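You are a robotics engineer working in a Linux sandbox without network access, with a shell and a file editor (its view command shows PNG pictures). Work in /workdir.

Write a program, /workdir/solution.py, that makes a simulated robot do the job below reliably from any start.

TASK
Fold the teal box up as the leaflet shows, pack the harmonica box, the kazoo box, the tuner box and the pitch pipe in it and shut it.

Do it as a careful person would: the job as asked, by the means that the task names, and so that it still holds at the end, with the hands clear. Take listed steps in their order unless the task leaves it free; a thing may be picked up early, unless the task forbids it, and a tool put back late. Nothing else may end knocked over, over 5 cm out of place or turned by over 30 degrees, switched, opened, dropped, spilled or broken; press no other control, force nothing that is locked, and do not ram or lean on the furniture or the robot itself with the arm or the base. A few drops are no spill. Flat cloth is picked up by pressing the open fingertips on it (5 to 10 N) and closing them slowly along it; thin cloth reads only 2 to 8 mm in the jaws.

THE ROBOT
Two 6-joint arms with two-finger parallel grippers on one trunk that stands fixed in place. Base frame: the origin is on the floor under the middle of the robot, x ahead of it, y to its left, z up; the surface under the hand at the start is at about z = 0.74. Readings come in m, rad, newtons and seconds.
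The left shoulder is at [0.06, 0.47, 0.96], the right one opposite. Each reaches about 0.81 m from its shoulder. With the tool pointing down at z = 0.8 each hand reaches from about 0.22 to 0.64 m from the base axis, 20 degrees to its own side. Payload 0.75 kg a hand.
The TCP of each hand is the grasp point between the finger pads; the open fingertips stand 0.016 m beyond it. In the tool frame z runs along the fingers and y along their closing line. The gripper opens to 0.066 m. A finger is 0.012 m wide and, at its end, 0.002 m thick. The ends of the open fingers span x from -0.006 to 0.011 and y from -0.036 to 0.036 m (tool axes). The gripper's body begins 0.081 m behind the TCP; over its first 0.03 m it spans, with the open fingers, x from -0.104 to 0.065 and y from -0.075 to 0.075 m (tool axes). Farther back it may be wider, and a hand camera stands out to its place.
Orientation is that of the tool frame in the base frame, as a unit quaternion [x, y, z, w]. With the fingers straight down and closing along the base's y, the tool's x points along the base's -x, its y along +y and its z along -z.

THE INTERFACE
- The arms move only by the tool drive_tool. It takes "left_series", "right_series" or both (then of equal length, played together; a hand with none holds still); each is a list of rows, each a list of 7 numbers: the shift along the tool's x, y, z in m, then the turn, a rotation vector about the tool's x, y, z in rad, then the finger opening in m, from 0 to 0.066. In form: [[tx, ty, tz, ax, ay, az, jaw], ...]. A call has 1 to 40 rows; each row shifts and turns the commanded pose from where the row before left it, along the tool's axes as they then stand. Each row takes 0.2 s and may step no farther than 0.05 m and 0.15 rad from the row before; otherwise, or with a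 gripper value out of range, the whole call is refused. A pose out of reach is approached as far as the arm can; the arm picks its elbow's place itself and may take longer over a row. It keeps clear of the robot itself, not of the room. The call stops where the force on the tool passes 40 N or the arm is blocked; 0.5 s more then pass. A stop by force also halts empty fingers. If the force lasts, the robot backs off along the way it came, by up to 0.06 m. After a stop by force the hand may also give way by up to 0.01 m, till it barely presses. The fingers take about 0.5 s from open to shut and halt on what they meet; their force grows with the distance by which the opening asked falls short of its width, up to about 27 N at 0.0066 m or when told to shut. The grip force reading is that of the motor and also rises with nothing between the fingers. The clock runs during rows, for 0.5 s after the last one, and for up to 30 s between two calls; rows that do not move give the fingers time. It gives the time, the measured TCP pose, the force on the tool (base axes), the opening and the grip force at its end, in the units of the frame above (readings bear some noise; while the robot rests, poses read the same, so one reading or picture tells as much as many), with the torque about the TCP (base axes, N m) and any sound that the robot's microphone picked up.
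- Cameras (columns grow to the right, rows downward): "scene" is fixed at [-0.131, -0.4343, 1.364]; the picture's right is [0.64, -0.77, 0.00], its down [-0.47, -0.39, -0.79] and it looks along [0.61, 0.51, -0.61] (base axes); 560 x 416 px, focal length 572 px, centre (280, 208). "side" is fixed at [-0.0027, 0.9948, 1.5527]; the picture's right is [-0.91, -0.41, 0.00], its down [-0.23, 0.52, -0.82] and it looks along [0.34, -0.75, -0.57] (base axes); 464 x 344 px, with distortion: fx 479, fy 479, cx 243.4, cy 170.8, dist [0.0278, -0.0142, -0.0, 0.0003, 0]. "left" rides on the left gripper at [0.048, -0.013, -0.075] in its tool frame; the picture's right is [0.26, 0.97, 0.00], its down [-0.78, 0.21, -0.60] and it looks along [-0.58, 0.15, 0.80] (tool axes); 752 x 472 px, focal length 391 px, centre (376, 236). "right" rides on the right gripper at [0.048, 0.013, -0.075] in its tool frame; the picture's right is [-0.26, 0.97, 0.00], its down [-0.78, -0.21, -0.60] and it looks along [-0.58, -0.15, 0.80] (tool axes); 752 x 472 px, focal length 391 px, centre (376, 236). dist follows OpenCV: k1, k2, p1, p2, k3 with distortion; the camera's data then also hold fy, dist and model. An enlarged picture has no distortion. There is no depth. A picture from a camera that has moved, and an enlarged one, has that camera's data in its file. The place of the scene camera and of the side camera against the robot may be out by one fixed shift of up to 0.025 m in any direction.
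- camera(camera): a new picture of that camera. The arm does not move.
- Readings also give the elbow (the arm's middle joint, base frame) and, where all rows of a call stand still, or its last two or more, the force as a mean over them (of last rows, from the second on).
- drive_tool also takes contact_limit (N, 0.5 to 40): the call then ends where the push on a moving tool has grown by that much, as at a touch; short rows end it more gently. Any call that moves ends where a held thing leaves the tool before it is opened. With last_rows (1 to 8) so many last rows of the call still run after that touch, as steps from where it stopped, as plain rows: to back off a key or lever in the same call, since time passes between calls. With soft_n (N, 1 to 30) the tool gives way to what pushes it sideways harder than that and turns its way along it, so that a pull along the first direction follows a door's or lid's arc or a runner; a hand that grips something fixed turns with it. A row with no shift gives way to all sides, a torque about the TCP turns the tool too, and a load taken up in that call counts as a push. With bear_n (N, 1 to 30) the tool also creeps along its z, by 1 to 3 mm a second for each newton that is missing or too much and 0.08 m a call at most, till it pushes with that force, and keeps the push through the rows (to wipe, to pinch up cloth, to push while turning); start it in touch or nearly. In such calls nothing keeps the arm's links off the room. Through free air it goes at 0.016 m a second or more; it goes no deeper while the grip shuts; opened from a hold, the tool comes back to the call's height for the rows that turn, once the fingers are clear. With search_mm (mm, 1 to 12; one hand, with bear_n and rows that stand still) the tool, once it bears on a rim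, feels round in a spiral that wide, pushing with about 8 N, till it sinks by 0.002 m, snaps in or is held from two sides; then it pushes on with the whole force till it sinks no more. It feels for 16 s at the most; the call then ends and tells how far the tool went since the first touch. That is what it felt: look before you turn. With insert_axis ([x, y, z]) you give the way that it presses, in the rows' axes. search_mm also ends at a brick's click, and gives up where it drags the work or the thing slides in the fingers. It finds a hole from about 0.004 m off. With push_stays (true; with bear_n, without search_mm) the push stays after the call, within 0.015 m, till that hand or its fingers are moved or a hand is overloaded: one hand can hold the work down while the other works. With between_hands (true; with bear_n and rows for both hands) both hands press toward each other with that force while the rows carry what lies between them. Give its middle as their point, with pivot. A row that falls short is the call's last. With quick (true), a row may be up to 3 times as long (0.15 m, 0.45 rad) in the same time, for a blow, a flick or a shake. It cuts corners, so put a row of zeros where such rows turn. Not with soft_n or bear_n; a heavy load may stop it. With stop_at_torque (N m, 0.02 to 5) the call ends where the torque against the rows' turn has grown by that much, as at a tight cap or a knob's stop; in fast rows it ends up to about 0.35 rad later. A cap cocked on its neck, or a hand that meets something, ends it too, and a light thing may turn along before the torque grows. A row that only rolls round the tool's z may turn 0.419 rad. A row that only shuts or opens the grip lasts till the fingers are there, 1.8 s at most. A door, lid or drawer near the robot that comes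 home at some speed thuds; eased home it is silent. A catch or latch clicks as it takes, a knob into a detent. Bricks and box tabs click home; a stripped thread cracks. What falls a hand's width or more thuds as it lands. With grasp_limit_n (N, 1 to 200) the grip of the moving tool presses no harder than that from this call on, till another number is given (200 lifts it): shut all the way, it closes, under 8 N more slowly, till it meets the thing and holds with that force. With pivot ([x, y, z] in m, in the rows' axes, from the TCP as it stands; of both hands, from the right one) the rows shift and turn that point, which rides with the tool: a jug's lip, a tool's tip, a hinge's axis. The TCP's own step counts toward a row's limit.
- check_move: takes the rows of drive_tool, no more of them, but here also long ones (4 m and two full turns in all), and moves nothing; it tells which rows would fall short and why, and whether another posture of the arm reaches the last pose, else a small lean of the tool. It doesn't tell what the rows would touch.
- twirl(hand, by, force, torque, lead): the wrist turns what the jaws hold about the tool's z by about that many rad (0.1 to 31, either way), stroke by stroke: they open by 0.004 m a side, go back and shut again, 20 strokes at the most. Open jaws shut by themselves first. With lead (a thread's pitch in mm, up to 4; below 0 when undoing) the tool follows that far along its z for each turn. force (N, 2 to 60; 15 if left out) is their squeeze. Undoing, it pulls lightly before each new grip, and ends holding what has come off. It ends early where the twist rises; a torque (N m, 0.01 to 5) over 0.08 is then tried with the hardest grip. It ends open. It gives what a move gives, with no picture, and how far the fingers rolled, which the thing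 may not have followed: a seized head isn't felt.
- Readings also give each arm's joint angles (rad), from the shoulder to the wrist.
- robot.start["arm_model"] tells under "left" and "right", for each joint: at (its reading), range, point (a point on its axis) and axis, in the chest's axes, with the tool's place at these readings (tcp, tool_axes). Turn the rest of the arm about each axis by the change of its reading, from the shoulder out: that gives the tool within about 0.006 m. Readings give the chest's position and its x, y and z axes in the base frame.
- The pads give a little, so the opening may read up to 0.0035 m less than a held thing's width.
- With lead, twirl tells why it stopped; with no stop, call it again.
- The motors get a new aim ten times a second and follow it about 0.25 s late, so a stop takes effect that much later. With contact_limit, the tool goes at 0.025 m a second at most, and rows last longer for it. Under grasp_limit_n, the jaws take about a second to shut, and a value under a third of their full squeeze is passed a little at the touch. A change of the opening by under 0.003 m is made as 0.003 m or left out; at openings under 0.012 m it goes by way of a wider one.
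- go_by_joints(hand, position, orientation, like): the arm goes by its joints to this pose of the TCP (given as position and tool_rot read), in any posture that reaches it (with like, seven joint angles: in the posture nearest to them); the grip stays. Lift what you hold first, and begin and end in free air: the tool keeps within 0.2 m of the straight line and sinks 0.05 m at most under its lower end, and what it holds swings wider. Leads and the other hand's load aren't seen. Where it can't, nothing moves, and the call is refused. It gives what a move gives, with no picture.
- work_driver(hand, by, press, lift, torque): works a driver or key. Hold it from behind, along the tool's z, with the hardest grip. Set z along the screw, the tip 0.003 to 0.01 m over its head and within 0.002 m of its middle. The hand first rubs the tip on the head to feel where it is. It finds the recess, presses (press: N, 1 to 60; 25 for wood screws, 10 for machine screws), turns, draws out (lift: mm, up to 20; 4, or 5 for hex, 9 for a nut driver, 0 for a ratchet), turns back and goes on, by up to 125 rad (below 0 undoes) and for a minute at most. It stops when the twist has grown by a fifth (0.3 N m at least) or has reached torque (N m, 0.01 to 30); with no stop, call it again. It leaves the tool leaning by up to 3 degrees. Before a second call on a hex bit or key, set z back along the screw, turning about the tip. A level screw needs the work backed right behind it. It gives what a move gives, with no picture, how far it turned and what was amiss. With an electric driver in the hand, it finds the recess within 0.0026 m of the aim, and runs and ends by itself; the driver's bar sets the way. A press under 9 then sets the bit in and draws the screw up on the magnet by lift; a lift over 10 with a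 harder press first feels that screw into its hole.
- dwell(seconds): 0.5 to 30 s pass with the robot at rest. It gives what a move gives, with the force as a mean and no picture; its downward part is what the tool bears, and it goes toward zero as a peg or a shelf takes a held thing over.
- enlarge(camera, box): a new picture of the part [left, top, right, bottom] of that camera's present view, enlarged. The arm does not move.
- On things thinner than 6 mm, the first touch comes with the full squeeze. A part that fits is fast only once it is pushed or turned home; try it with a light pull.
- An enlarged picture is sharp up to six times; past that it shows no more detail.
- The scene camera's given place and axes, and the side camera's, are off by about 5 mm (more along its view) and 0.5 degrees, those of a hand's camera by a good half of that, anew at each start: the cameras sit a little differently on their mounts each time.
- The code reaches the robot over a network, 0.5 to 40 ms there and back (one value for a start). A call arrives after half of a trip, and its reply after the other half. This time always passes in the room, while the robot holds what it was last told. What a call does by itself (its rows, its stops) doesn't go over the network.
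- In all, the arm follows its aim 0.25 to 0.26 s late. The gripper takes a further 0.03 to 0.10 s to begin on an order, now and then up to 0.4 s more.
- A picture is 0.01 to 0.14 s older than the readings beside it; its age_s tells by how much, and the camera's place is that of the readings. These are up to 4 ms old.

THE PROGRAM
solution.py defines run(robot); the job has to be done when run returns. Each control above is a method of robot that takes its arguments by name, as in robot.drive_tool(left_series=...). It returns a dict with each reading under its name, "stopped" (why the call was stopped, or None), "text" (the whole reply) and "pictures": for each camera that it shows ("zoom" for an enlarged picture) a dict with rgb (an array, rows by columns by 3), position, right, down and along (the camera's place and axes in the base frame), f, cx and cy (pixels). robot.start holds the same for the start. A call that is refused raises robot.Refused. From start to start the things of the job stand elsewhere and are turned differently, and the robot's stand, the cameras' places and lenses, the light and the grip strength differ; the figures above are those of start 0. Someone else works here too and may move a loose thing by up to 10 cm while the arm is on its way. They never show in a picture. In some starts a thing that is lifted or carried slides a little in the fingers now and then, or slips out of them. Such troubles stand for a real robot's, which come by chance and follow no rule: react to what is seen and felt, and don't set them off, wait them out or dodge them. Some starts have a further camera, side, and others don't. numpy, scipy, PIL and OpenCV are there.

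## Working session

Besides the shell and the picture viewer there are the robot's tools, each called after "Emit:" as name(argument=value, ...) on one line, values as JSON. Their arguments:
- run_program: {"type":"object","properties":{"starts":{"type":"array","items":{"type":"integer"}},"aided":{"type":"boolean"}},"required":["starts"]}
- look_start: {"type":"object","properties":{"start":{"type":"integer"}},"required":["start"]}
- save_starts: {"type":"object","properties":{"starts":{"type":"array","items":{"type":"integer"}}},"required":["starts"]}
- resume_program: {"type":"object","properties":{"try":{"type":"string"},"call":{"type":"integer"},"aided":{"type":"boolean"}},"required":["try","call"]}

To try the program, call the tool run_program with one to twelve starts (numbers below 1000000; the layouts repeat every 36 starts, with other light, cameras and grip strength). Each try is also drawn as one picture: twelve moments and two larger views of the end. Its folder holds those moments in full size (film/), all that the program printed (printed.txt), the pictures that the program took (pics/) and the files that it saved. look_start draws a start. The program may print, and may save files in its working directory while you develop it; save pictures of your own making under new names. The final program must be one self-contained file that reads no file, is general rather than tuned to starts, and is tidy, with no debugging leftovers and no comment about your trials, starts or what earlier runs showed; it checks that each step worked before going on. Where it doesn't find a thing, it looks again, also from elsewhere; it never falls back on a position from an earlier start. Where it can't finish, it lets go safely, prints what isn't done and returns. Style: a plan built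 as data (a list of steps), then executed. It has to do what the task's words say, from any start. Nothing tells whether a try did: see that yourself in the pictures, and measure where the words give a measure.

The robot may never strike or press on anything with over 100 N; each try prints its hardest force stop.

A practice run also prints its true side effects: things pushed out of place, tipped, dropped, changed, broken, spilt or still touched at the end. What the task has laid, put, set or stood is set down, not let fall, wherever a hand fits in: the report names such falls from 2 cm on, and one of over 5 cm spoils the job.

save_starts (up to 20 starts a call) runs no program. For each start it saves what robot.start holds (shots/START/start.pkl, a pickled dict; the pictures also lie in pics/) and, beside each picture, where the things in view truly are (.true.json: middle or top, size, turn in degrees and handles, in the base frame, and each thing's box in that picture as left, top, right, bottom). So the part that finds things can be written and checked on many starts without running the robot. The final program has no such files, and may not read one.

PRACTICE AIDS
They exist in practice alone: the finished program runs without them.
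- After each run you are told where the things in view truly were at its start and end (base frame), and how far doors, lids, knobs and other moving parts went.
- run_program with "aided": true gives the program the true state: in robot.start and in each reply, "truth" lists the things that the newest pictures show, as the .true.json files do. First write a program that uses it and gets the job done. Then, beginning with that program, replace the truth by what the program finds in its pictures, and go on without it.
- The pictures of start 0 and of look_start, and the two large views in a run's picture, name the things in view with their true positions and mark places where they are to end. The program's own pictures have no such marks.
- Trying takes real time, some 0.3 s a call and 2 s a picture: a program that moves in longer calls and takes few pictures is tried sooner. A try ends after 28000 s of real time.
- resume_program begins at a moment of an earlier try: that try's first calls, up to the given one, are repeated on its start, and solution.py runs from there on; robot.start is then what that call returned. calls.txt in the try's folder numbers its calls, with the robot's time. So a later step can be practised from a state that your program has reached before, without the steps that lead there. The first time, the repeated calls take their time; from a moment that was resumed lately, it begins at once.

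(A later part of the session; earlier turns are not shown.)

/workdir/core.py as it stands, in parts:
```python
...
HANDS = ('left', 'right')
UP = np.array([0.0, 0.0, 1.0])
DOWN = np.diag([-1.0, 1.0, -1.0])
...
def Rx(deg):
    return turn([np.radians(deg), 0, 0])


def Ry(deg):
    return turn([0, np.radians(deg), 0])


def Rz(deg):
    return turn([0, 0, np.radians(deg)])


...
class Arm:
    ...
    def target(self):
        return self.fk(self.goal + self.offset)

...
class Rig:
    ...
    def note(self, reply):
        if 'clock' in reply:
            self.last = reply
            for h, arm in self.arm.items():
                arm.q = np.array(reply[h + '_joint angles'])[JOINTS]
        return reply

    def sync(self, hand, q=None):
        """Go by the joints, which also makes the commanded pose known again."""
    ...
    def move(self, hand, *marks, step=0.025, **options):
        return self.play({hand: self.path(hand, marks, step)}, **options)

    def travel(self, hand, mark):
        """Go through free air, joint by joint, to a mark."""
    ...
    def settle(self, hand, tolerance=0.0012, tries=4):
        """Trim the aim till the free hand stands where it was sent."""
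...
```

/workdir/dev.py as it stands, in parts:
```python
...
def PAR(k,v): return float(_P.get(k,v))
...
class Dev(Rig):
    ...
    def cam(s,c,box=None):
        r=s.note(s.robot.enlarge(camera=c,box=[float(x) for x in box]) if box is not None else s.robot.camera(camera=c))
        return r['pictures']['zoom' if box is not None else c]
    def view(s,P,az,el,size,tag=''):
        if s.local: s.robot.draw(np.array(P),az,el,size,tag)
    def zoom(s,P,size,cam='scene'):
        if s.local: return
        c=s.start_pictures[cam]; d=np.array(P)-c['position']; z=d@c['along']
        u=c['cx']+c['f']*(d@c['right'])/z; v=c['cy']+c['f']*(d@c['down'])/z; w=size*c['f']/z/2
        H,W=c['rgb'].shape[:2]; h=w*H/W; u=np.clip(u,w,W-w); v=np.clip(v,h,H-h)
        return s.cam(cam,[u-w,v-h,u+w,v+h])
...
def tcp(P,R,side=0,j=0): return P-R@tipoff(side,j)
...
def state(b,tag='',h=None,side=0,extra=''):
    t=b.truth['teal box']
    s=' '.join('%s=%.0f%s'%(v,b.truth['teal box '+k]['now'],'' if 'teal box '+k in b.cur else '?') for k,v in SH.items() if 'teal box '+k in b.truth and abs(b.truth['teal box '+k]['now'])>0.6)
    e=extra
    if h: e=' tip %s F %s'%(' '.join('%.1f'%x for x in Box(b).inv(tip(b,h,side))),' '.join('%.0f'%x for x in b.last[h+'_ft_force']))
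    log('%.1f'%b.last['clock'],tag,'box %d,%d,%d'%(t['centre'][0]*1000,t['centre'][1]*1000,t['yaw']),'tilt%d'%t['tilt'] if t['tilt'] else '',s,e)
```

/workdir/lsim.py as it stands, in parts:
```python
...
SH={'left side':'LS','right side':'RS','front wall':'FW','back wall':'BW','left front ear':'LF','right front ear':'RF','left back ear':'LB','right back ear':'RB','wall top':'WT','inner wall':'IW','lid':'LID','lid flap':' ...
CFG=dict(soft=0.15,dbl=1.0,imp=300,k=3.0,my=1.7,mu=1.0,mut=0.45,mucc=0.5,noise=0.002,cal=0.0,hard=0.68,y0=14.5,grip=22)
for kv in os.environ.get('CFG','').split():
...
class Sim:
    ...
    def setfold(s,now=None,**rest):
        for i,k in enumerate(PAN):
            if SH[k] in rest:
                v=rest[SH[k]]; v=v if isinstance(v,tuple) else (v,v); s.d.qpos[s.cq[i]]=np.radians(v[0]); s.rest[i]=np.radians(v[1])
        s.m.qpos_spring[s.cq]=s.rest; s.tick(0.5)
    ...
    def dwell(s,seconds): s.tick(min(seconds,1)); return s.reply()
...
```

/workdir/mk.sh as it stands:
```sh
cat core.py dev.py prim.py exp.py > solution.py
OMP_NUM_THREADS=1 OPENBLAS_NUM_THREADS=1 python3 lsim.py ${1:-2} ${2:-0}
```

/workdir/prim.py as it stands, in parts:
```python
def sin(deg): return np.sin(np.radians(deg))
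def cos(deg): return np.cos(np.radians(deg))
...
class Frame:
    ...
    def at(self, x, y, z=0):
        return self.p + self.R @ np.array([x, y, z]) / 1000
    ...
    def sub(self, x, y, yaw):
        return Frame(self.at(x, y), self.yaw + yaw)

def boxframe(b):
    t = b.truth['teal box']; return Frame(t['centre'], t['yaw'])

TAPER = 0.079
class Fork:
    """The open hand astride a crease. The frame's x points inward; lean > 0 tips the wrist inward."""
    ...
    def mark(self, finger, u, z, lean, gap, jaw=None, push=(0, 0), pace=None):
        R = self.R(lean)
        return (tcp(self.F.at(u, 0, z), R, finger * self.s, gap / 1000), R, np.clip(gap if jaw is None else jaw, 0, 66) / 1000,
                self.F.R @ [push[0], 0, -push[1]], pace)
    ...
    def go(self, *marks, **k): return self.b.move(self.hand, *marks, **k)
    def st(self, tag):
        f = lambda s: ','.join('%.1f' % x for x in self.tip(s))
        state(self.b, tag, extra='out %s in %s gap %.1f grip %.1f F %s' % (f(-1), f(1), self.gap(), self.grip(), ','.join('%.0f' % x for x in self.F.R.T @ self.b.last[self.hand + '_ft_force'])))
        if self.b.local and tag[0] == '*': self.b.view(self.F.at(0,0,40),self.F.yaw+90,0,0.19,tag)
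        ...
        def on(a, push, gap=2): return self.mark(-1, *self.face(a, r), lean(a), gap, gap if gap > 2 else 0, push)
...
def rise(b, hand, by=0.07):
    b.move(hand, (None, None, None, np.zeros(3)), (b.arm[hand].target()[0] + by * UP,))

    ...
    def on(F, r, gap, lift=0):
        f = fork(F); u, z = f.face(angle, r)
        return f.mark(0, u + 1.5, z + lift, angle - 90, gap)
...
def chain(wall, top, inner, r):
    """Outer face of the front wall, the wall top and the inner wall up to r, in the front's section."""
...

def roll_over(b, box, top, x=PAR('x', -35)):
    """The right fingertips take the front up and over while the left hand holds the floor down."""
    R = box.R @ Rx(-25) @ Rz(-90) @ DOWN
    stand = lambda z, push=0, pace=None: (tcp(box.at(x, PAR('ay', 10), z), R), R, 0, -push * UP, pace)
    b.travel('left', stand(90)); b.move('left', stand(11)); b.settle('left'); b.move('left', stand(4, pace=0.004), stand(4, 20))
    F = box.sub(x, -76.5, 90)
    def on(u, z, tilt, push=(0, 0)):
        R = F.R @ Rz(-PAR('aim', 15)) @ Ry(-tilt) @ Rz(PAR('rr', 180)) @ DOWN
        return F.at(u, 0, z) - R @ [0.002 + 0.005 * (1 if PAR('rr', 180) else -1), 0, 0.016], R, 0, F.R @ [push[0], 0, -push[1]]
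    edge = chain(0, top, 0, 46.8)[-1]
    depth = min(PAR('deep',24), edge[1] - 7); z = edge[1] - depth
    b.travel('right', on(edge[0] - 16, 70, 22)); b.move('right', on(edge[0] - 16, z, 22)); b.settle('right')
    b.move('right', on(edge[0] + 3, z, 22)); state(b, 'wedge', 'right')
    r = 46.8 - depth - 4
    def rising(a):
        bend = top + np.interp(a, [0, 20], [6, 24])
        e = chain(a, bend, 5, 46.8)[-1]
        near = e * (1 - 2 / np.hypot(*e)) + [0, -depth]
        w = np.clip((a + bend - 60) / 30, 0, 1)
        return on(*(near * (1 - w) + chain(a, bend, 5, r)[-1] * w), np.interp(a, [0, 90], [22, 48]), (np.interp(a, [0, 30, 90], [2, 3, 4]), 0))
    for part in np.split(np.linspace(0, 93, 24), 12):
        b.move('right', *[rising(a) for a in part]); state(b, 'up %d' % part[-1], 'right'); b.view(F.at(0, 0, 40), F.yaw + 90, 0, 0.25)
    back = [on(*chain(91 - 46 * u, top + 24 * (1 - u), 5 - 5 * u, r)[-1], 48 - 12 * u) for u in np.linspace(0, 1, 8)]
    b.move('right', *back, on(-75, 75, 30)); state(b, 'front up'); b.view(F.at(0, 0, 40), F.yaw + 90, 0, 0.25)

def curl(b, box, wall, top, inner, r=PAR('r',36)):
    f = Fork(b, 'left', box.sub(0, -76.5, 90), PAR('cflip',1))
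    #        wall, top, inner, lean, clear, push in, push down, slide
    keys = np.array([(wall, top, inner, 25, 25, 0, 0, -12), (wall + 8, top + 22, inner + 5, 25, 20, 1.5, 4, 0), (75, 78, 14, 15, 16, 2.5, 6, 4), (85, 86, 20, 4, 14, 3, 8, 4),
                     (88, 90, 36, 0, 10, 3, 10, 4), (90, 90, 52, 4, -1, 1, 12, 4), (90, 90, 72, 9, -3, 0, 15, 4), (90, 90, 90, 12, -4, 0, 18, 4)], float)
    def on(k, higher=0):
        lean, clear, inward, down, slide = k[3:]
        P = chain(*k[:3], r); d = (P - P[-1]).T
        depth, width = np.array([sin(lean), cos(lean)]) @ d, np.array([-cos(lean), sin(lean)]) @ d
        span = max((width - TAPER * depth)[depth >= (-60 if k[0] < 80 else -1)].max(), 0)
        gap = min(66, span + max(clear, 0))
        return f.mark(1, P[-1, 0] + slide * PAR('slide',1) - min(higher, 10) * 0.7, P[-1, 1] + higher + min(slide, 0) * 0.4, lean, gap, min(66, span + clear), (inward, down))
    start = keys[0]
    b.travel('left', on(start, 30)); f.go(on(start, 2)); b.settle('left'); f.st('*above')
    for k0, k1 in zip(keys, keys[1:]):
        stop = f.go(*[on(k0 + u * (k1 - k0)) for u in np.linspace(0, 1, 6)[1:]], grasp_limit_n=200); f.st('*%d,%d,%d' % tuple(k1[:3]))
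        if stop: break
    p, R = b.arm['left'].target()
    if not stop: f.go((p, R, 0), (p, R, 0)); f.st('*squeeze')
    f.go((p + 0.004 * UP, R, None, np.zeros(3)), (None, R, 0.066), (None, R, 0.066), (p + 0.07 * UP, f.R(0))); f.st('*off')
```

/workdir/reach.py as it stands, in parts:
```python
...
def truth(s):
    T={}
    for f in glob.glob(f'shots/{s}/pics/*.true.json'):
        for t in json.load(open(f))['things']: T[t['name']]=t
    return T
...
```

```bash
cd /workdir && sed -i "s/CFG=dict(soft=0.15,dbl=1.0,imp=300,/CFG=dict(soft=0.35,dbl=0.8,imp=5,/" lsim.py && python3 - <<'E'
s=open('prim.py').read()
i=s.index("    edge = chain(0, top, 0, 46.8)[-1]\n"); j=s.index("def curl(")
s=s[:i]+'''    def under(wall, top, inner, depth, tilt, inward=0, down=0):
        slope = min(180 - wall - top - inner, 73 + tilt)
        return on(*(chain(wall, top, inner, 46.8)[-1] - depth * np.array([cos(slope), sin(slope)])), tilt, (inward, down))
    edge = chain(0, top, 0, 46.8)[-1]
    depth = edge[1] - 6
    b.travel('right', on(edge[0] - 14, 70, 25)); b.move('right', on(edge[0] - 14, 6, 25)); b.settle('right')
    keys = np.array([(0, top, 0, depth, 25, 0, 0), (14, top + 20, 9, depth + 4, 28, 2, -2), (40, top + 18, 8, 20, 36, 3, -1), (65, top + 17, 7, 20, 42, 3, 0),
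                     (92, top + 18, 8, 20, 48, 4, 1), (93, 62, 11, 18, 46, 3, 4), (93, 90, 10, 16, 42, 1, 7)], float)
    b.move('right', under(*keys[0])); state(b, 'wedge', 'right')
    for k0, k1 in zip(keys, keys[1:]):
        b.move('right', *[under(*(k0 + u * (k1 - k0))) for u in np.linspace(0, 1, 7)[1:]]); state(b, 'up %d,%d' % tuple(k1[:2]), 'right'); b.view(F.at(0, 0, 40), F.yaw + 90, 0, 0.25)
    b.move('right', *[under(92 - 46 * u, 88 - 44 * u, 8 - 8 * u, 16, 42 - 8 * u) for u in np.linspace(0, 1, 8)], on(-70, 85, 30)); state(b, 'front up'); b.view(F.at(0, 0, 40), F.yaw + 90, 0, 0.25)

'''+s[j:]
open('prim.py','w').write(s)
E
cat > exp.py <<'E'
PARK={'right':([0.33,-0.2,0.93],DOWN,0.0),'left':([0.40,0.25,0.93],DOWN,0.066)}
def now(b,n): return b.truth['teal box '+n]['now']
def run(robot):
    b=Dev(robot)
    for h in HANDS: b.sync(h)
    if b.local:
        robot.setfold(LS=82,RS=82,LF=77,RF=77,WT=PAR('wt',14)); robot.hide=('side','back ear'); b.note(robot.dwell(seconds=0.5))
    else:
        rise(b,'left',0.08); b.cam('side'); b.cam('scene')
    state(b,'PREBENT')
    roll_over(b,boxframe(b),now(b,'wall top'))
    b.travel('right',PARK['right']); rise(b,'left',0.11); state(b,'FRONT')
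    if now(b,'front wall')<35: return
    curl(b,boxframe(b),now(b,'front wall'),now(b,'wall top'),now(b,'inner wall'))
    b.travel('left',PARK['left'])
    b.zoom(boxframe(b).at(0,-40,20),0.3,'scene')
E
for c in "mu=1" "mu=0.45"; do CFG="$c" BOX="(0.375,0.18,0)" sh mk.sh 2 | sed 's/LS=8. RS=8. //' | cut -c1-130; done; grep -n " 335\.. s" runs/029_start2/calls.txt
```

```text
2.4 PREBENT box 374,179,0  LF=77 RF=77 WT=14 
18.2 wedge box 375,179,0  LF=77 RF=77 WT=13  tip -35.4 -181.6 4.6 F -7 -11 11
19.8 up 14,33 box 375,180,0  FW=10 LF=77 RF=77 WT=37 IW=11  tip -34.7 -158.5 44.5 F 0 -3 -10
21.5 up 40,31 box 375,180,0  FW=22 LF=77 RF=77 WT=59 IW=11  tip -34.4 -127.3 62.8 F -7 -15 7
23.2 up 65,30 box 375,180,0  FW=41 LF=77 RF=77 WT=67 IW=9  tip -34.3 -96.4 74.0 F -7 -15 9
24.9 up 92,31 box 375,181,0  FW=73 LF=86 RF=86 WT=62 IW=8  tip -34.0 -56.1 77.8 F -7 -15 13
26.6 up 93,62 box 375,181,0  FW=78 LF=93 RF=93 WT=84 IW=10  tip -34.3 -43.6 60.6 F -6 -14 18
STOP force 41
28.2 up 93,90 box 375,181,0  LS=90 RS=90 FW=78 LF=89 RF=89 WT=94 IW=10  tip -33.7 -42.2 53.7 F -0 -1 -1
30.7 front up box 375,181,0  FW=40 LF=82 RF=82 WT=52 
37.1 FRONT box 375,181,0  FW=38 LF=78 RF=78 WT=48 
42.9 *above box 375,181,0  FW=33 LF=77 RF=77 WT=54 IW=2 out -78.4,82.1 in -56.0,71.5 gap 24.8 grip 0.0 F 0,1,12
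44.4 *46,69,4 box 374,182,0  FW=46 LF=79 RF=79 WT=83 IW=7 out -33.9,74.8 in -9.2,63.7 gap 27.0 grip 0.0 F -9,-9,-4
45.9 *75,78,14 box 371,195,0  FW=75 LF=111 RF=111 WT=91 IW=7 out -16.6,68.4 in 36.6,55.0 gap 54.9 grip 0.0 F 5,7,14
47.4 *85,86,20 box 373,204,0  LS=90 RS=90 FW=72 LF=94 RF=94 WT=92 IW=16 out -12.1,54.1 in 45.6,50.6 gap 57.7 grip 0.0 F 9,10,28
STOP force 41
48.6 *88,90,36 box 373,204,0  LS=90 RS=90 FW=74 LF=89 RF=89 WT=83 IW=29 out -4.3,49.6 in 46.4,48.9 gap 50.7 grip 0.5 F -2,-1,1
50.9 *off box 373,251,0  FW=40 LF=83 RF=83 WT=53 IW=13 out -11.7,116.9 in 54.3,117.1 gap 66.0 grip 0.0 F -1,-2,-8
sim 52s real 8s
2.4 PREBENT box 374,179,0  LF=77 RF=77 WT=14 
18.2 wedge box 375,179,0  LF=77 RF=77 WT=14  tip -35.3 -181.5 4.9 F -7 -11 11
19.8 up 14,33 box 375,180,0  FW=11 LF=77 RF=77 WT=36 IW=11  tip -34.9 -158.7 44.1 F 0 -3 -11
21.5 up 40,31 box 375,180,0  FW=24 LF=77 RF=77 WT=55 IW=11  tip -34.3 -127.5 63.3 F -7 -15 8
23.2 up 65,30 box 375,180,0  FW=43 LF=78 RF=78 WT=64 IW=10  tip -34.8 -96.1 75.2 F -7 -15 9
24.9 up 92,31 box 375,181,0  FW=71 LF=85 RF=85 WT=64 IW=9  tip -34.8 -55.8 78.8 F -7 -15 14
26.6 up 93,62 box 375,181,0  FW=73 LF=90 RF=90 WT=90 IW=10  tip -35.6 -44.1 59.3 F -6 -14 17
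STOP force 41
28.2 up 93,90 box 375,181,0  LS=90 RS=90 FW=74 LF=89 RF=89 WT=95 IW=11  tip -34.9 -41.0 55.0 F -0 -0 -1
30.7 front up box 375,181,0  FW=37 LF=82 RF=82 WT=52 
37.1 FRONT box 375,181,0  FW=35 LF=78 RF=78 WT=48 
43.0 *above box 375,181,0  FW=31 LF=77 RF=77 WT=54 IW=2 out -81.3,80.1 in -58.8,69.6 gap 24.8 grip 0.0 F 0,1,13
44.5 *43,70,4 box 375,182,0  FW=46 LF=79 RF=79 WT=83 IW=6 out -35.5,72.4 in -12.3,62.1 gap 25.4 grip 0.0 F -9,-9,-4
46.0 *75,78,14 box 373,204,0  FW=68 LF=105 RF=105 WT=95 IW=8 out -17.7,67.8 in 35.5,54.3 gap 54.8 grip 0.0 F 2,4,13
47.5 *85,86,20 box 375,218,0  FW=57 LF=95 RF=95 WT=102 IW=8 out -15.7,55.7 in 41.5,51.7 gap 57.3 grip 0.0 F 7,9,29
STOP force 40
48.5 *88,90,36 box 375,218,0  LS=90 RS=90 FW=56 LF=92 RF=92 WT=102 IW=8 out -14.7,54.6 in 39.8,51.9 gap 54.5 grip 0.0 F -2,-2,1
50.8 *off box 374,255,0  FW=38 LF=82 RF=82 WT=57 out -18.9,121.2 in 47.1,121.5 gap 66.0 grip 0.0 F -1,-2,-8
sim 52s real 8s
342:342 335.0 s drive_tool
343:343 335.0 s check_move
```

```bash
cd /workdir
python3 - <<'E'
s=open('prim.py').read()
i=s.index("def roll_over(")
s=s[:i]+'''def roll_over(b, box, now, x=PAR('x', -50)):
    """The right fingertips take the front up and over while the left hand holds the floor down."""
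    R = box.R @ Rx(-25) @ Rz(-90) @ DOWN
    stand = lambda z, push=0, pace=None: (tcp(box.at(PAR('ax', -10), PAR('ay', 15), z), R), R, 0, -push * UP, pace)
    b.travel('left', stand(90)); b.move('left', stand(11)); b.settle('left'); b.move('left', stand(4, pace=0.004), stand(4, 20))
    F = box.sub(x, -76.5, 90)
    def on(u, z, tilt, push=(0, 0), corner=1):
        R = F.R @ Rz(-PAR('aim', 15)) @ Ry(-tilt) @ Rz(180) @ DOWN
        return F.at(u, 0, z) - R @ [0.002 + 0.005 * corner, 0, 0.016], R, 0, F.R @ [push[0], 0, -push[1]]
    def under(wall, top, inner, depth, tilt, inward=0, down=0):
        total = wall + top + inner
        slope = min(180 - total, 73 + tilt)
        return on(*(chain(wall, top, inner, 46.8)[-1] - depth * np.array([cos(slope), sin(slope)])), tilt, (inward, down), np.clip((180 - tilt - total) / 15, -1, 1))
    def follow(keys):
        keys = np.array(keys, float)
        for k0, k1 in zip(keys, keys[1:]):
            b.move('right', *[under(*(k0 + u * (k1 - k0))) for u in np.linspace(0, 1, 7)[1:]]); state(b, 'up %d,%d' % tuple(k1[:2]), 'right'); b.view(F.at(0, 0, 40), F.yaw + 90, 0, 0.25)
    for k in range(3):
        wall, top = now(b, 'front wall'), now(b, 'wall top')
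        edge = chain(wall, top, 0, 46.8)[-1]
        depth = min(PAR('deep', 35), edge[1] - 6)
        if k == 0: b.travel('right', on(edge[0] - 14, 70, 25))
        b.move('right', on(edge[0] - 14, edge[1] - depth, 25)); b.settle('right')
        first = (wall, top, 0, depth, 25, 0, 0)
        b.move('right', under(*first)); state(b, 'wedge', 'right')
        if depth > 28: break
        peak = (56, top + 18, 8, depth, 32, 2, -1)
        follow([first, (wall + 14, top + 19, 9, depth, 28, 2, -2), peak, (25, top + 2, 0, depth, 25, 0, 0)])
        b.move('right', on(*(chain(25, top, 0, 46.8)[-1] - [20, depth]), 25)); state(b, 'eased')
    follow([first, (wall + 26, top + 12, 4, depth, 32, 5, -1), (93, top + 12, 4, depth, 45, 7, 0), (93, 55, 6, depth, 43, 8, 5), (92, 88, 6, depth, 40, 4, 14)])

def curl(b, box, r=PAR('r',34)):
    f = Fork(b, 'left', box.sub(PAR('cx', 35), -76.5, 90), PAR('cflip',1))
    #        wall, top, inner, lean, clear, push in, push down, slide
    keys = np.array([(90, 90, 10, 25, 14, 0, 0, 0), (90, 90, 22, 25, 14, 2, 9, 0), (90, 90, 26, 4, 12, 2, 9, 0), (90, 90, 30, 0, -1, 1, 9, 0),
                     (90, 90, 52, 4, -3, 1, 10, 0), (90, 90, 72, 8, -4, 0, 10, 0), (90, 90, 90, 10, -5, 0, 12, 0)], float)
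    def on(k, higher=0):
        lean, clear, inward, down, slide = k[3:]
        P = chain(*k[:3], r); d = (P - P[-1]).T
        depth, width = np.array([sin(lean), cos(lean)]) @ d, np.array([-cos(lean), sin(lean)]) @ d
        span = max((width - TAPER * depth)[depth >= -1].max(), 0) if k[2] > 29 else 44
        gap = min(66, span + max(clear, 0))
        return f.mark(1, P[-1, 0] + slide, P[-1, 1] + higher, lean, gap, min(66, span + clear), (inward, down))
    rise(b, 'left', 0.075); state(b, 'unanchored')
    f.go(on(keys[0], 30), on(keys[0], 12)); b.settle('left'); f.go(on(keys[0])); f.st('*above')
    for k0, k1 in zip(keys, keys[1:]):
        stop = f.go(*[on(k0 + u * (k1 - k0)) for u in np.linspace(0, 1, 6)[1:]], grasp_limit_n=200); f.st('*%d,%d,%d' % tuple(k1[:3]))
        if stop: break
        if k0[2] == 10:
            rise(b, 'right', 0.012); b.move('right', (b.arm['right'].target()[0] + box.R @ [0, -0.07, 0.04],)); b.travel('right', PARK['right']); f.st('*alone')
    p, R = b.arm['left'].target()
    if not stop: f.go((p, R, 0), (p, R, 0)); f.st('*squeeze')
    f.go((p + 0.004 * UP, R, None, np.zeros(3)), (None, R, 0.05), (None, R, 0.05), (p + 0.07 * UP, f.R(0))); f.st('*off')
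'''
open('prim.py','w').write(s)
s=open('exp.py').read()
i=s.index("    roll_over(")
s=s[:i]+'''    roll_over(b,boxframe(b),now)
    if now(b,'front wall')<75: return
    curl(b,boxframe(b))
    b.travel('left',PARK['left'])
    b.zoom(boxframe(b).at(0,-40,20),0.3,'scene')
'''
open('exp.py','w').write(s)
E
for c in "mu=0.45" "mu=1"; do CFG="$c" BOX="(0.375,0.18,0)" sh mk.sh 2 | sed 's/LS=8. RS=8. //' | cut -c1-130; done
```

```text
2.4 PREBENT box 374,179,0  LF=77 RF=77 WT=14 
18.7 wedge box 375,179,0  LF=77 RF=77 WT=13  tip -52.9 -181.7 2.5 F -7 -12 12
20.3 up 14,32 box 375,180,0  FW=12 LF=77 RF=77 WT=34 IW=10  tip -52.4 -159.7 47.0 F 0 -2 -12
22.0 up 56,31 box 375,180,0  FW=54 LF=81 RF=81 WT=34 IW=9  tip -50.8 -105.7 85.6 F -7 -16 7
23.7 up 25,15 box 375,180,0  FW=25 LF=79 RF=79 WT=16  tip -50.7 -166.0 46.5 F -1 -1 10
24.4 eased box 375,180,0  FW=24 LF=79 RF=79 WT=15 
26.7 wedge box 375,180,0  FW=26 LF=78 RF=78 WT=16 IW=1  tip -49.8 -164.6 16.1 F -6 -11 10
28.4 up 50,26 box 375,180,0  FW=52 LF=80 RF=80 WT=26 IW=5  tip -53.5 -115.0 55.5 F -7 -15 8
30.1 up 93,26 box 375,181,0  FW=92 LF=100 RF=100 WT=30 IW=6  tip -52.5 -67.0 65.2 F -7 -17 11
31.8 up 93,55 box 375,181,0  LS=76 RS=76 FW=93 LF=106 RF=106 WT=43 IW=9  tip -49.1 -55.4 66.6 F -7 -20 17
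33.5 up 92,88 box 375,182,0  FW=92 LF=113 RF=113 WT=66 IW=9  tip -48.8 -53.4 59.6 F -5 -14 35
35.4 unanchored box 375,182,0  FW=91 LF=114 RF=114 WT=77 IW=8 
40.8 *above box 374,182,0  LS=91 RS=91 FW=88 LF=106 RF=106 WT=91 IW=8 out -11.7,71.7 in 40.8,47.3 gap 57.9 grip 0.0 F 2,2,13
42.3 *90,90,22 box 374,182,0  LS=91 RS=91 FW=87 LF=101 RF=101 WT=83 IW=28 out -11.7,64.7 in 40.2,40.5 gap 57.2 grip 0.0 F -0,-0,24
49.2 *alone box 372,206,0  FW=50 LF=82 RF=82 WT=49 IW=11 out -6.0,48.6 in 47.2,25.3 gap 58.0 grip 0.2 F 0,1,10
50.7 *90,90,26 box 371,212,0  FW=48 LF=81 RF=81 WT=48 IW=11 out -4.7,20.7 in 53.3,19.0 gap 58.0 grip 0.0 F 10,10,9
52.2 *90,90,30 box 370,222,1  FW=48 LF=80 RF=80 WT=48 IW=11 out 8.0,17.8 in 48.3,19.1 gap 40.4 grip 0.0 F 10,10,9
53.7 *90,90,52 box 370,224,1  FW=47 LF=80 RF=80 WT=47 IW=11 out 8.9,11.6 in 36.8,10.4 gap 27.9 grip 1.4 F -0,0,9
55.2 *90,90,72 box 373,219,0  FW=60 LF=83 RF=83 WT=47 IW=11 out 11.9,11.5 in 35.0,9.3 gap 23.3 grip 12.6 F 1,-3,13
TEXT TOUCH inner wall/leftcam
56.7 *90,90,90 box 375,206,0  FW=74 LF=86 RF=86 WT=42 IW=10 out 7.1,11.3 in 23.2,8.9 gap 16.3 grip 22.0 F 4,1,20
58.2 *squeeze box 375,204,0  FW=74 LF=86 RF=86 WT=42 IW=10 out 6.1,11.4 in 22.1,9.0 gap 16.2 grip 22.0 F 4,1,20
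60.7 *off box 374,199,0  LS=81 RS=79 FW=49 LF=81 RF=81 WT=44 IW=11 out -19.1,85.1 in 30.9,85.3 gap 50.0 grip 0.0 F -1,-2,-9
sim 62s real 9s
2.4 PREBENT box 374,179,0  LF=77 RF=77 WT=14 
18.0 wedge box 375,179,0  LF=77 RF=77 WT=13  tip -50.4 -181.6 4.7 F -6 -11 11
19.6 up 14,32 box 375,180,0  FW=12 LF=77 RF=77 WT=35 IW=10  tip -50.3 -159.5 46.5 F 0 -3 -12
21.3 up 56,31 box 375,180,0  FW=55 LF=81 RF=81 WT=32 IW=8  tip -50.2 -105.7 87.3 F -7 -15 6
23.0 up 25,15 box 375,180,0  FW=25 LF=79 RF=79 WT=16 IW=1  tip -49.3 -166.4 45.6 F -1 -2 10
23.7 eased box 375,180,0  FW=24 LF=79 RF=79 WT=15 
26.7 wedge box 375,180,0  FW=23 LF=78 RF=78 WT=17 IW=2  tip -49.8 -166.6 16.7 F -7 -14 12
28.4 up 50,26 box 375,180,0  FW=52 LF=80 RF=80 WT=26 IW=5  tip -52.2 -115.1 56.1 F -6 -14 7
30.1 up 93,26 box 375,181,0  FW=92 LF=100 RF=100 WT=29 IW=5  tip -51.9 -68.2 64.3 F -7 -18 10
31.8 up 93,55 box 375,182,0  LS=74 RS=74 FW=94 LF=108 RF=108 WT=42 IW=7  tip -50.0 -59.1 63.8 F -9 -23 17
STOP force 40
33.3 up 92,88 box 375,183,0  LS=75 RS=75 FW=94 LF=112 RF=112 WT=50 IW=7  tip -48.7 -57.5 62.3 F -0 -1 2
35.2 unanchored box 376,186,0  LS=75 RS=75 FW=93 LF=107 RF=107 WT=44 IW=5 
40.6 *above box 393,235,-10  FW=52 LF=80 RF=80 WT=23 out -11.1,68.7 in 41.6,44.4 gap 58.0 grip 0.0 F 1,1,10
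42.1 *90,90,22 box 393,246,-11  FW=44 LF=79 RF=79 WT=26 IW=1 out -8.4,52.2 in 44.8,28.6 gap 58.2 grip 1.0 F -1,0,12
48.6 *alone box 393,248,-11  FW=47 LF=79 RF=79 WT=23 out -7.2,49.4 in 46.0,26.1 gap 58.1 grip 0.2 F -0,1,10
50.1 *90,90,26 box 392,254,-10  FW=44 LF=78 RF=78 WT=23 out -4.7,20.8 in 53.2,19.1 gap 58.0 grip 0.0 F 10,10,9
51.6 *90,90,30 box 392,246,-10  FW=46 LF=78 RF=78 WT=23 out 7.9,17.9 in 48.3,19.1 gap 40.4 grip 0.0 F 10,10,9
53.1 *90,90,52 box 394,241,-9 tilt3 FW=33 BW=-1 LF=78 RF=78 WT=50 IW=10 LID=-1 out 10.7,13.7 in 39.8,12.9 gap 29.1 grip 6.1 F -3,-
54.6 *90,90,72 box 389,236,-6 tilt1 FW=32 BW=-1 LF=78 RF=76 WT=59 IW=4 LID=-1 out 7.0,16.4 in 32.9,13.7 gap 26.1 grip 22.0 F -1,-4
56.1 *90,90,90 box 386,230,-3 tilt7 FW=31 BW=-1 LF=77 RF=75 WT=68 IW=3 LID=-1 out 0.5,16.3 in 24.6,12.7 gap 24.3 grip 22.0 F 4,1,2
57.6 *squeeze box 385,228,-2 tilt10 FW=29 BW=-1 LF=77 RF=72 WT=74 IW=2 LID=-1 out -1.4,16.2 in 16.1,13.3 gap 17.7 grip 22.0 F 2,1,
60.1 *off box 384,228,-2  FW=40 LF=77 RF=76 WT=38 out -19.2,85.1 in 30.8,85.3 gap 50.0 grip 0.0 F -1,-2,-9
sim 62s real 9s
```

```bash
cd /workdir && python3 - <<'E'
s=open('prim.py').read()
s=s.replace("(93, top + 12, 4, depth, 45, 7, 0), (93, 55, 6, depth, 43, 8, 5), (92, 88, 6, depth, 40, 4, 14)])","(91, top + 12, 4, depth, 45, 6, 0), (91, 55, 9, 27, 43, 5, 4), (91, 88, 10, PAR('hd', 25), 40, 2, 10)])")
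s=s.replace("def roll_over(b, box, now, x=PAR('x', -50)):","def roll_over(b, box, now, x=PAR('x', -55)):").replace("Rz(-PAR('aim', 15))","Rz(-PAR('aim', 25))")
i=s.index("def curl(")
s=s[:i]+'''def curl(b, box, r=PAR('r',36)):
    f = Fork(b, 'left', box.sub(PAR('cx', 50), -76.5, 90), PAR('cflip',1))
    #        inner, lean, clear, push in, push down
    keys = np.array([(8, -6, 8, 0, 0), (18, -4, 5, 0, 7), (32, 0, -2, 0, 8), (52, 4, -4, 0, 7), (70, 7, -5, 0, 6), (90, 7, -6, 0, 5)], float)
    def on(k, higher=0):
        inner, lean, clear, inward, down = k
        P = chain(90, 90, inner, r); P[-1, 1] = max(P[-1, 1], 14); d = (P - P[-1]).T
        depth, width = np.array([sin(lean), cos(lean)]) @ d, np.array([-cos(lean), sin(lean)]) @ d
        span = (width - TAPER * depth)[depth >= -1].max()
        return f.mark(1, P[-1, 0], P[-1, 1] + higher, lean, span + max(clear, 0), span + clear, (inward, down))
    rise(b, 'left', 0.075); state(b, 'unanchored')
    f.go(on(keys[0], 35), on(keys[0], 14)); b.settle('left'); f.go(on(keys[0])); f.st('*above')
    for k0, k1 in zip(keys, keys[1:]):
        stop = f.go(*[on(k0 + u * (k1 - k0)) for u in np.linspace(0, 1, 6)[1:]], grasp_limit_n=200); f.st('*%d' % k1[0])
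        if stop: break
        if k1[0] == 32:
            rise(b, 'right', 0.012); b.move('right', (b.arm['right'].target()[0] + box.R @ [-0.02, -0.07, 0.04],)); b.travel('right', PARK['right']); f.st('*alone')
    p, R = b.arm['left'].target()
    if not stop: f.go((p, R, 0), (p, R, 0)); f.st('*squeeze')
    f.go((p + 0.004 * UP, R, None, np.zeros(3)), (None, R, 0.05), (None, R, 0.05), (p + 0.07 * UP, f.R(0))); f.st('*off')
'''
open('prim.py','w').write(s)
E
for c in "mu=0.45" "mu=1"; do CFG="$c" BOX="(0.375,0.18,0)" sh mk.sh 2 | sed 's/LS=8. RS=8. //' | cut -c1-130 | tail -n +8; done
```

```text
(no output)
```

```bash
cd /workdir && for c in "mu=0.45" ; do CFG="$c" BOX="(0.375,0.18,0)" sh mk.sh 2 | sed 's/LS=8. RS=8. //' | cut -c1-200; done
```

```text
<module>:205 | run:525 | roll_over:491 | follow:480 | move:209 | path:178 | ik:100 Unreachable('right arm: joint at its end [1.07720111 0.62088809 1.64863013 0.07202845 0.38417841 3.0235053 ]')
2.4 PREBENT box 374,179,0  LF=77 RF=77 WT=14 
18.9 wedge box 375,179,0  LF=77 RF=77 WT=13 IW=-1  tip -58.5 -182.3 2.5 F -6 -13 13
sim 19s real 2s
```

```bash
cd /workdir && sed -i "s/PAR('aim', 25)/PAR('aim', 12)/" prim.py; for c in "mu=0.45" "mu=1"; do CFG="$c" BOX="(0.375,0.18,0)" sh mk.sh 2 | sed 's/LS=8. RS=8. //' | cut -c1-130 | tail -n +8; done
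```

```text
28.2 up 50,26 box 375,180,0  FW=52 LF=80 RF=80 WT=25 IW=4  tip -58.2 -115.3 55.9 F -7 -15 8
29.9 up 91,26 box 375,181,0  FW=91 LF=95 RF=95 WT=26 IW=4  tip -57.5 -70.5 64.6 F -7 -17 11
31.6 up 91,55 box 375,181,0  LS=77 RS=77 FW=93 LF=106 RF=106 WT=44 IW=9  tip -52.7 -54.6 66.5 F -7 -20 17
STOP force 40
33.1 up 91,88 box 375,182,0  FW=92 LF=112 RF=112 WT=61 IW=9  tip -51.3 -49.9 62.4 F -0 -1 2
35.0 unanchored box 375,182,0  FW=92 LF=110 RF=110 WT=61 IW=8 
TEXT TOUCH leftrail/rightcam TOUCH leftcam/rightcam
43.3 *above box 379,234,-2  FW=47 LF=79 RF=79 WT=30 out 7.0,42.5 in 58.8,49.8 gap 52.5 grip 0.0 F 18,7,15
44.8 *18 box 379,234,-2  FW=47 LF=79 RF=79 WT=30 out 10.0,29.7 in 58.9,35.0 gap 49.2 grip 0.0 F 13,2,14
46.3 *32 box 390,229,-12  FW=49 LF=80 RF=80 WT=30 out -5.1,9.7 in 34.7,10.6 gap 39.9 grip 0.0 F -3,-2,4
52.8 *alone box 391,229,-13  FW=48 LF=79 RF=79 WT=30 out -3.9,9.3 in 36.0,10.3 gap 39.9 grip 0.0 F -2,-2,3
TEXT TOUCH inner wall/leftcam
54.3 *52 box 387,223,-10  FW=53 LF=81 RF=80 WT=39 IW=2 out 1.9,8.1 in 32.2,7.1 gap 30.3 grip 10.0 F -4,-7,5
55.8 *70 box 379,211,-4  LS=80 RS=79 FW=60 LF=82 RF=81 WT=36 IW=2 out -1.7,11.6 in 22.6,9.2 gap 24.4 grip 15.7 F -2,-7,9
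57.3 *90 box 374,198,-1  LS=80 RS=72 FW=68 LF=84 RF=81 WT=28 IW=-1 out -5.1,14.6 in 12.1,12.8 gap 17.3 grip 22.0 F 15,11,21
58.8 *squeeze box 374,196,-1  LS=80 RS=70 FW=70 LF=85 RF=82 WT=26 IW=-1 out -4.9,15.3 in 10.5,13.6 gap 15.5 grip 22.0 F 13,10,21
61.1 *off box 374,191,-1  LS=81 RS=78 FW=51 LF=81 RF=80 WT=30 out -31.7,82.3 in 18.3,81.9 gap 50.0 grip 0.1 F -2,-2,-9
sim 63s real 10s
28.2 up 50,26 box 375,180,0  FW=52 LF=80 RF=80 WT=25 IW=4  tip -57.0 -115.3 56.0 F -7 -15 8
29.9 up 91,26 box 375,180,0  FW=91 LF=95 RF=95 WT=26 IW=4  tip -56.7 -70.9 64.3 F -7 -17 11
31.6 up 91,55 box 375,182,0  LS=75 RS=75 FW=94 LF=109 RF=109 WT=44 IW=7  tip -54.6 -59.0 62.9 F -10 -24 17
STOP force 40
32.7 up 91,88 box 375,183,0  LS=75 RS=75 FW=94 LF=112 RF=112 WT=51 IW=7  tip -53.2 -56.5 62.4 F -0 -1 2
34.6 unanchored box 376,186,0  LS=75 RS=75 FW=93 LF=108 RF=108 WT=46 IW=5 
TEXT TOUCH leftrail/rightcam
STOP force 41
40.2 *above box 429,231,-24 tilt1 FW=31 LF=79 RF=79 WT=24 IW=1 RW=1 out -9.2,43.2 in 42.8,48.7 gap 52.3 grip 0.0 F 13,12,9
41.7 *18 box 438,234,-29 tilt1 FW=24 BW=-1 LF=78 RF=78 WT=25 IW=1 out -3.4,29.9 in 45.6,33.7 gap 49.1 grip 0.0 F -0,-1,9
43.2 *32 box 446,238,-33 tilt2 FW=11 BW=-1 LF=78 RF=78 WT=23 LID=-1 out 3.5,13.4 in 43.4,14.4 gap 39.9 grip 0.1 F -6,-6,1
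49.7 *alone box 446,237,-33 tilt1 FW=10 BW=-1 LF=77 RF=77 WT=22 out 4.3,12.9 in 44.2,14.0 gap 39.8 grip 0.0 F -5,-5,1
51.2 *52 box 445,237,-33 tilt2 FW=4 BW=-1 LF=77 RF=77 WT=22 LID=-1 out 6.2,5.3 in 34.1,4.1 gap 28.0 grip 0.5 F -9,-10,-5
52.7 *70 box 447,232,-33 tilt1 FW=1 BW=-1 LF=77 RF=75 WT=22 out 5.9,5.5 in 26.6,3.5 gap 20.8 grip 1.2 F -6,-8,-0
54.2 *90 box 444,217,-32  FW=7 LF=77 RF=75 WT=22 out 5.1,7.2 in 10.5,6.6 gap 5.5 grip 0.0 F 10,11,10
55.7 *squeeze box 445,216,-31  FW=7 LF=77 RF=74 WT=22 out 7.5,6.6 in 7.5,6.6 gap -0.0 grip 22.0 F 9,10,10
58.0 *off box 446,215,-31  FW=12 LF=77 RF=75 WT=22 out -22.2,86.3 in 27.8,85.9 gap 50.0 grip 0.0 F -1,-2,-9
sim 60s real 8s
```

```bash
cd /workdir && python3 - <<'E'
s=open('prim.py').read()
s=s.replace("(wall + 26, top + 12, 4, depth, 32, 5, -1), (91, top + 12, 4, depth, 45, 6, 0), (91, 55, 9, 27, 43, 5, 4), (91, 88, 10, PAR('hd', 25), 40, 2, 10)])","(wall + 26, top + 16, 6, depth, 32, 4, -1), (91, top + 16, 6, depth, 45, 5, 0), (91, 55, 9, depth, 43, 4, 4), (91, 86, 10, depth, 40, 2, 8)])")
s=s.replace("PAR('deep', 35)","PAR('deep', 25)").replace("if depth > 28: break","if depth > 22: break").replace("PAR('x', -55)","PAR('x', -62)").replace("PAR('ax', -10)","PAR('ax', -45)").replace("PAR('cx', 50)","PAR('cx', 62)")
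s=s.replace("peak = (56, top + 18, 8, depth, 32, 2, -1)","peak = (42, top + 18, 8, depth, 30, 2, -1)").replace("(25, top + 2, 0, depth, 25, 0, 0)])","(16, top + 2, 0, depth, 25, 0, 0)])").replace("chain(25, top, 0, 46.8)","chain(16, top, 0, 46.8)")
s=s.replace("""    rise(b, 'left', 0.075); state(b, 'unanchored')
    f.go(on(keys[0], 35),""","""    p, R = b.arm['left'].target()
    f.go((None, None, None, np.zeros(3)), (box.at(-30, 45, 85),), (box.at(62, 45, 90),), (box.at(62, 20, 100), f.R(5), 0.04)); state(b, 'unanchored')
    f.go(on(keys[0], 35),""")
open('prim.py','w').write(s)
E
for c in "mu=0.45" "mu=1"; do CFG="$c" BOX="(0.375,0.18,0)" sh mk.sh 2 | sed 's/LS=8. RS=8. //' | cut -c1-130 | tail -n +7; done
```

```text
26.5 wedge box 375,180,0  FW=15 LF=77 RF=77 WT=15 IW=1  tip -61.7 -174.2 9.7 F -6 -11 11
28.2 up 40,30 box 375,180,0  FW=39 LF=77 RF=77 WT=32 IW=8  tip -64.0 -126.8 57.3 F -6 -14 7
29.9 up 91,30 box 375,180,0  FW=91 LF=95 RF=95 WT=30 IW=7  tip -63.0 -61.4 72.9 F -6 -16 11
31.6 up 91,55 box 375,181,0  LS=79 RS=79 FW=93 LF=104 RF=104 WT=47 IW=10  tip -60.7 -49.9 68.6 F -7 -18 17
33.3 up 91,86 box 375,181,0  FW=91 LF=109 RF=109 WT=71 IW=12  tip -60.2 -45.0 58.4 F -5 -14 28
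39.3 unanchored box 374,181,0  LS=91 RS=91 FW=87 LF=96 RF=96 WT=94 IW=10 
41.5 *above box 374,181,0  LS=91 RS=91 FW=87 LF=90 RF=90 WT=95 IW=11 out -9.5,40.5 in 42.7,46.0 gap 52.5 grip 0.0 F 2,2,9
43.0 *18 box 374,180,0  LS=91 RS=91 FW=88 LF=90 RF=90 WT=95 IW=21 out -3.6,28.7 in 45.6,32.9 gap 49.4 grip 0.9 F -2,-2,7
44.5 *32 box 370,181,1  LS=91 RS=91 FW=88 LF=90 RF=90 WT=95 IW=39 out -0.2,11.2 in 41.4,11.9 gap 41.7 grip 7.2 F -13,-12,-3
51.2 *alone box 371,188,0 tilt1 LS=90 RS=90 FW=88 BW=-1 LF=90 RF=90 WT=93 IW=39 LID=-1 out 4.7,8.9 in 46.4,9.9 gap 41.8 grip 7.7 F
52.7 *52 box 372,189,0  LS=90 RS=90 FW=88 LF=90 RF=90 WT=93 IW=58 out 6.5,4.7 in 37.2,3.5 gap 30.7 grip 11.8 F -8,-9,-3
54.2 *70 box 372,189,0  LS=90 RS=90 FW=90 LF=90 RF=90 WT=94 IW=71 out 5.2,5.6 in 27.2,3.5 gap 22.1 grip 6.6 F -6,-8,-0
TEXT CLICK
55.7 *90 box 372,188,0 tilt1 LS=90 RS=90 FW=90 BW=1 LF=90 RF=90 WT=91 IW=91 out 5.2,7.0 in 13.7,6.2 gap 8.6 grip 12.8 F 11,11,11
57.2 *squeeze box 372,187,0 tilt1 LS=90 RS=90 FW=90 BW=1 LF=90 RF=90 WT=91 IW=91 out 4.3,7.1 in 12.4,6.3 gap 8.2 grip 22.0 F 9,10,
59.5 *off box 375,184,0  LS=90 RS=90 FW=90 LF=90 RF=90 WT=90 IW=90 out -20.3,82.5 in 29.7,82.6 gap 50.0 grip 0.0 F -2,-2,-9
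sim 61s real 10s
26.5 wedge box 375,180,0  FW=14 LF=77 RF=77 WT=15  tip -61.9 -175.0 10.0 F -7 -12 11
28.2 up 40,30 box 375,180,0  FW=40 LF=77 RF=77 WT=31 IW=8  tip -63.1 -126.8 57.9 F -6 -14 7
29.9 up 91,30 box 375,180,0  FW=91 LF=95 RF=95 WT=30 IW=7  tip -62.8 -62.7 71.5 F -6 -17 10
31.6 up 91,55 box 375,181,0  LS=78 RS=78 FW=93 LF=105 RF=105 WT=47 IW=10  tip -61.3 -51.8 67.0 F -8 -19 17
33.3 up 91,86 box 375,182,0  FW=91 LF=112 RF=112 WT=69 IW=12  tip -60.2 -46.2 59.4 F -6 -16 29
39.3 unanchored box 375,182,0  LS=91 RS=91 FW=88 LF=103 RF=103 WT=92 IW=9 
41.5 *above box 375,181,0  LS=91 RS=91 FW=87 LF=99 RF=99 WT=93 IW=9 out -9.5,40.5 in 42.7,46.0 gap 52.5 grip 0.0 F 2,2,9
43.0 *18 box 374,181,0  LS=91 RS=91 FW=87 LF=90 RF=90 WT=93 IW=25 out -5.3,29.2 in 43.7,33.2 gap 49.1 grip 0.0 F -3,-2,7
44.5 *32 box 373,181,0  LS=91 RS=91 FW=88 LF=90 RF=90 WT=95 IW=41 out -1.9,17.0 in 39.2,17.3 gap 41.2 grip 5.1 F -12,-11,3
51.2 *alone box 372,187,0  LS=90 RS=90 FW=88 LF=90 RF=90 WT=94 IW=41 out 3.3,13.5 in 45.1,14.3 gap 41.7 grip 7.6 F -4,-4,2
52.7 *52 box 372,189,0  LS=90 RS=90 FW=88 LF=90 RF=90 WT=94 IW=60 out 5.4,5.0 in 34.3,3.6 gap 28.9 grip 4.5 F -9,-10,-3
54.2 *70 box 373,188,0  LS=90 RS=90 FW=90 LF=90 RF=90 WT=94 IW=68 out 4.8,5.7 in 28.8,3.5 gap 24.1 grip 14.6 F -6,-8,-0
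TEXT CLICK
55.7 *90 box 372,188,0 tilt1 LS=90 RS=90 FW=90 BW=1 LF=90 RF=90 WT=91 IW=91 out 5.2,7.2 in 13.8,6.4 gap 8.6 grip 12.7 F 11,11,11
57.2 *squeeze box 372,187,0 tilt1 LS=90 RS=90 FW=90 BW=1 LF=90 RF=90 WT=91 IW=91 out 4.6,7.1 in 12.8,6.3 gap 8.2 grip 22.0 F 9,10,
59.5 *off box 375,184,0  LS=90 RS=90 FW=90 LF=90 RF=90 WT=90 IW=90 out -20.3,82.5 in 29.7,82.6 gap 50.0 grip 0.0 F -2,-2,-9
sim 61s real 10s
```

```bash
cd /workdir && sed -i "s/r=PAR('r',36)/r=PAR('r',30)/" prim.py; for c in "mu=1"; do CFG="$c" BOX="(0.375,0.18,0)" sh mk.sh 2 | sed 's/LS=8. RS=8. //' | cut -c1-130 | tail -n +13; done
```

```text
TEXT TOUCH leftcam/rightrail
41.5 *above box 375,181,0  LS=91 RS=91 FW=87 LF=98 RF=98 WT=93 IW=10 out -9.3,42.5 in 36.9,47.4 gap 46.4 grip 0.0 F 2,2,10
43.0 *18 box 374,181,0  LS=91 RS=91 FW=87 LF=90 RF=90 WT=93 IW=27 out -4.1,30.9 in 38.1,34.4 gap 42.4 grip 0.0 F -4,-3,7
44.5 *32 box 373,181,0  LS=91 RS=91 FW=88 LF=90 RF=90 WT=96 IW=42 out -2.5,21.5 in 33.4,21.8 gap 35.9 grip 4.8 F -12,-12,4
51.2 *alone box 373,184,0  LS=91 RS=91 FW=88 LF=90 RF=90 WT=95 IW=45 out 0.3,19.1 in 36.2,19.6 gap 35.9 grip 4.7 F -7,-6,4
52.7 *52 box 373,185,0  LS=91 RS=91 FW=89 LF=90 RF=90 WT=95 IW=63 out 1.8,13.0 in 27.1,11.7 gap 25.3 grip 4.9 F -11,-11,-0
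54.2 *70 box 373,186,0  LS=90 RS=90 FW=89 LF=90 RF=90 WT=94 IW=75 out 0.9,10.9 in 19.9,8.8 gap 19.1 grip 4.6 F -9,-10,-3
TEXT CLICK
55.7 *90 box 373,188,0 tilt1 LS=90 RS=90 FW=90 BW=1 LF=90 RF=90 WT=91 IW=91 out 5.2,11.9 in 13.8,11.0 gap 8.7 grip 14.0 F 10,11,10
57.2 *squeeze box 373,187,0 tilt1 LS=90 RS=90 FW=90 BW=1 LF=90 RF=90 WT=91 IW=91 out 4.6,12.1 in 12.9,11.3 gap 8.4 grip 22.0 F 9,1
59.5 *off box 375,184,0  LS=90 RS=90 FW=90 LF=90 RF=90 WT=90 IW=90 out -20.2,88.1 in 29.8,88.2 gap 50.0 grip 0.0 F -2,-2,-8
sim 61s real 9s
```

Emit:
resume_program(try="029_start2", call=342, aided=true)

```text
start 2: the program ran to its end; ended at 388 s after 71 calls; force stops 1, the hardest at 49 N; side effects: kit box inner is still touched; picture: runs/031_start2/film.png
truly, at the start (base frame, m): teal box middle [0.399, 0.106, 0.741], turned 19.0 degrees; harmonica box middle [0.383, -0.19, 0.759], turned -88.0 degrees; teal box inside top [0.398, 0.107, 0.743], turned 19.0 degrees; kazoo box middle [0.456, -0.186, 0.759], turned -85.0 degrees; tuner box middle [0.309, -0.195, 0.759], turned -91.0 degrees; pitch pipe middle [0.533, -0.181, 0.757], turned -86.0 degrees; goods board middle [0.423, -0.188, 0.744], turned -86.0 degrees; teal box left side middle [0.285, 0.066, 0.741], turned to 0.0 degrees (shut 90.0, open 0.0); teal box left front ear middle [0.318, -0.031, 0.741], turned to -0.0 degrees (shut 90.0, open 0.0); teal box left back ear middle [0.252, 0.161, 0.741], turned to 0.0 degrees (shut 90.0, open 0.0); teal box inner wall middle [0.449, -0.041, 0.741], turned to -0.0 degrees (shut 90.0, open 0.0); teal box front wall middle [0.432, 0.01, 0.741], turned to -0.0 degrees (shut 90.0, open 0.0); teal box wall top middle [0.441, -0.016,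 0.741], turned to -0.0 degrees (shut 90.0, open 0.0); teal box back wall middle [0.366, 0.201, 0.741], turned to -0.0 degrees (shut 90.0, open 0.0); teal box left lid wing middle [0.229, 0.258, 0.741], turned to 0.0 degrees (shut 90.0, open 0.0); teal box lid middle [0.334, 0.291, 0.741], turned to 0.0 degrees (shut 90.0, open 0.0)
truly, at the end (base frame, m): teal box middle [0.379, 0.187, 0.741], turned -1.0 degrees; harmonica box middle [0.383, -0.19, 0.759], turned -88.0 degrees; teal box inside top [0.379, 0.189, 0.743], turned -1.0 degrees; kazoo box middle [0.456, -0.186, 0.759], turned -85.0 degrees; tuner box middle [0.309, -0.195, 0.759], turned -91.0 degrees; pitch pipe middle [0.533, -0.181, 0.757], turned -86.0 degrees; teal box left front ear middle [0.296, 0.135, 0.77], turned to 133.0 degrees (shut 90.0, open 0.0); teal box inner wall middle [0.378, 0.146, 0.797], turned to 7.3 degrees (shut 90.0, open 0.0); teal box wall top middle [0.378, 0.12, 0.79], turned to 62.1 degrees (shut 90.0, open 0.0); teal box front wall middle [0.378, 0.113, 0.765], turned to 97.8 degrees (shut 90.0, open 0.0); teal box left side middle [0.276, 0.189, 0.765], turned to 75.2 degrees (shut 90.0, open 0.0); teal box right front ear middle [0.46, 0.132, 0.77], turned to 132.8 degrees (shut 90.0, open 0.0); teal box left back ear middle [0.275, 0.289, 0.764], turned to -7.8 degrees (shut 90.0, open 0.0); teal box right side middle [0.482, 0.185, 0.765], turned to 75.4 degrees (shut 90.0, open 0.0); teal box back wall middle [0.381, 0.288, 0.741], turned to 0.0 degrees (shut 90.0, open 0.0); teal box right back ear middle [0.484, 0.285, 0.765], turned to -1.0 degrees (shut 90.0, open 0.0)
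truly, parts that move: teal box left side turns from 90 (shut) to 0 (open) degrees: 0 at the start, 0 to 81.9 on the way, 75.2 at the end; teal box left front ear turns from 90 (shut) to 0 (open) degrees: -0 at the start, -0 to 138.5 on the way, 133 at the end; teal box left back ear turns from 90 (shut) to 0 (open) degrees: 0 at the start, -7.9 to 0 on the way, -7.8 at the end; teal box inner wall turns from 90 (shut) to 0 (open) degrees: -0 at the start, -1.3 to 14.4 on the way, 7.3 at the end; teal box front wall turns from 90 (shut) to 0 (open) degrees: -0 at the start, -0.2 to 99.3 on the way, 97.8 at the end; teal box wall top turns from 90 (shut) to 0 (open) degrees: -0 at the start, -0.2 to 63.7 on the way, 62.1 at the end; teal box back wall turns from 90 (shut) to 0 (open) degrees: -0 at the start, -0 to 0.2 on the way, 0 at the end; teal box left lid wing turns from 90 (shut) to 0 (open) degrees: 0 at the start, 0 to 0 on the way, 0 at the end
```

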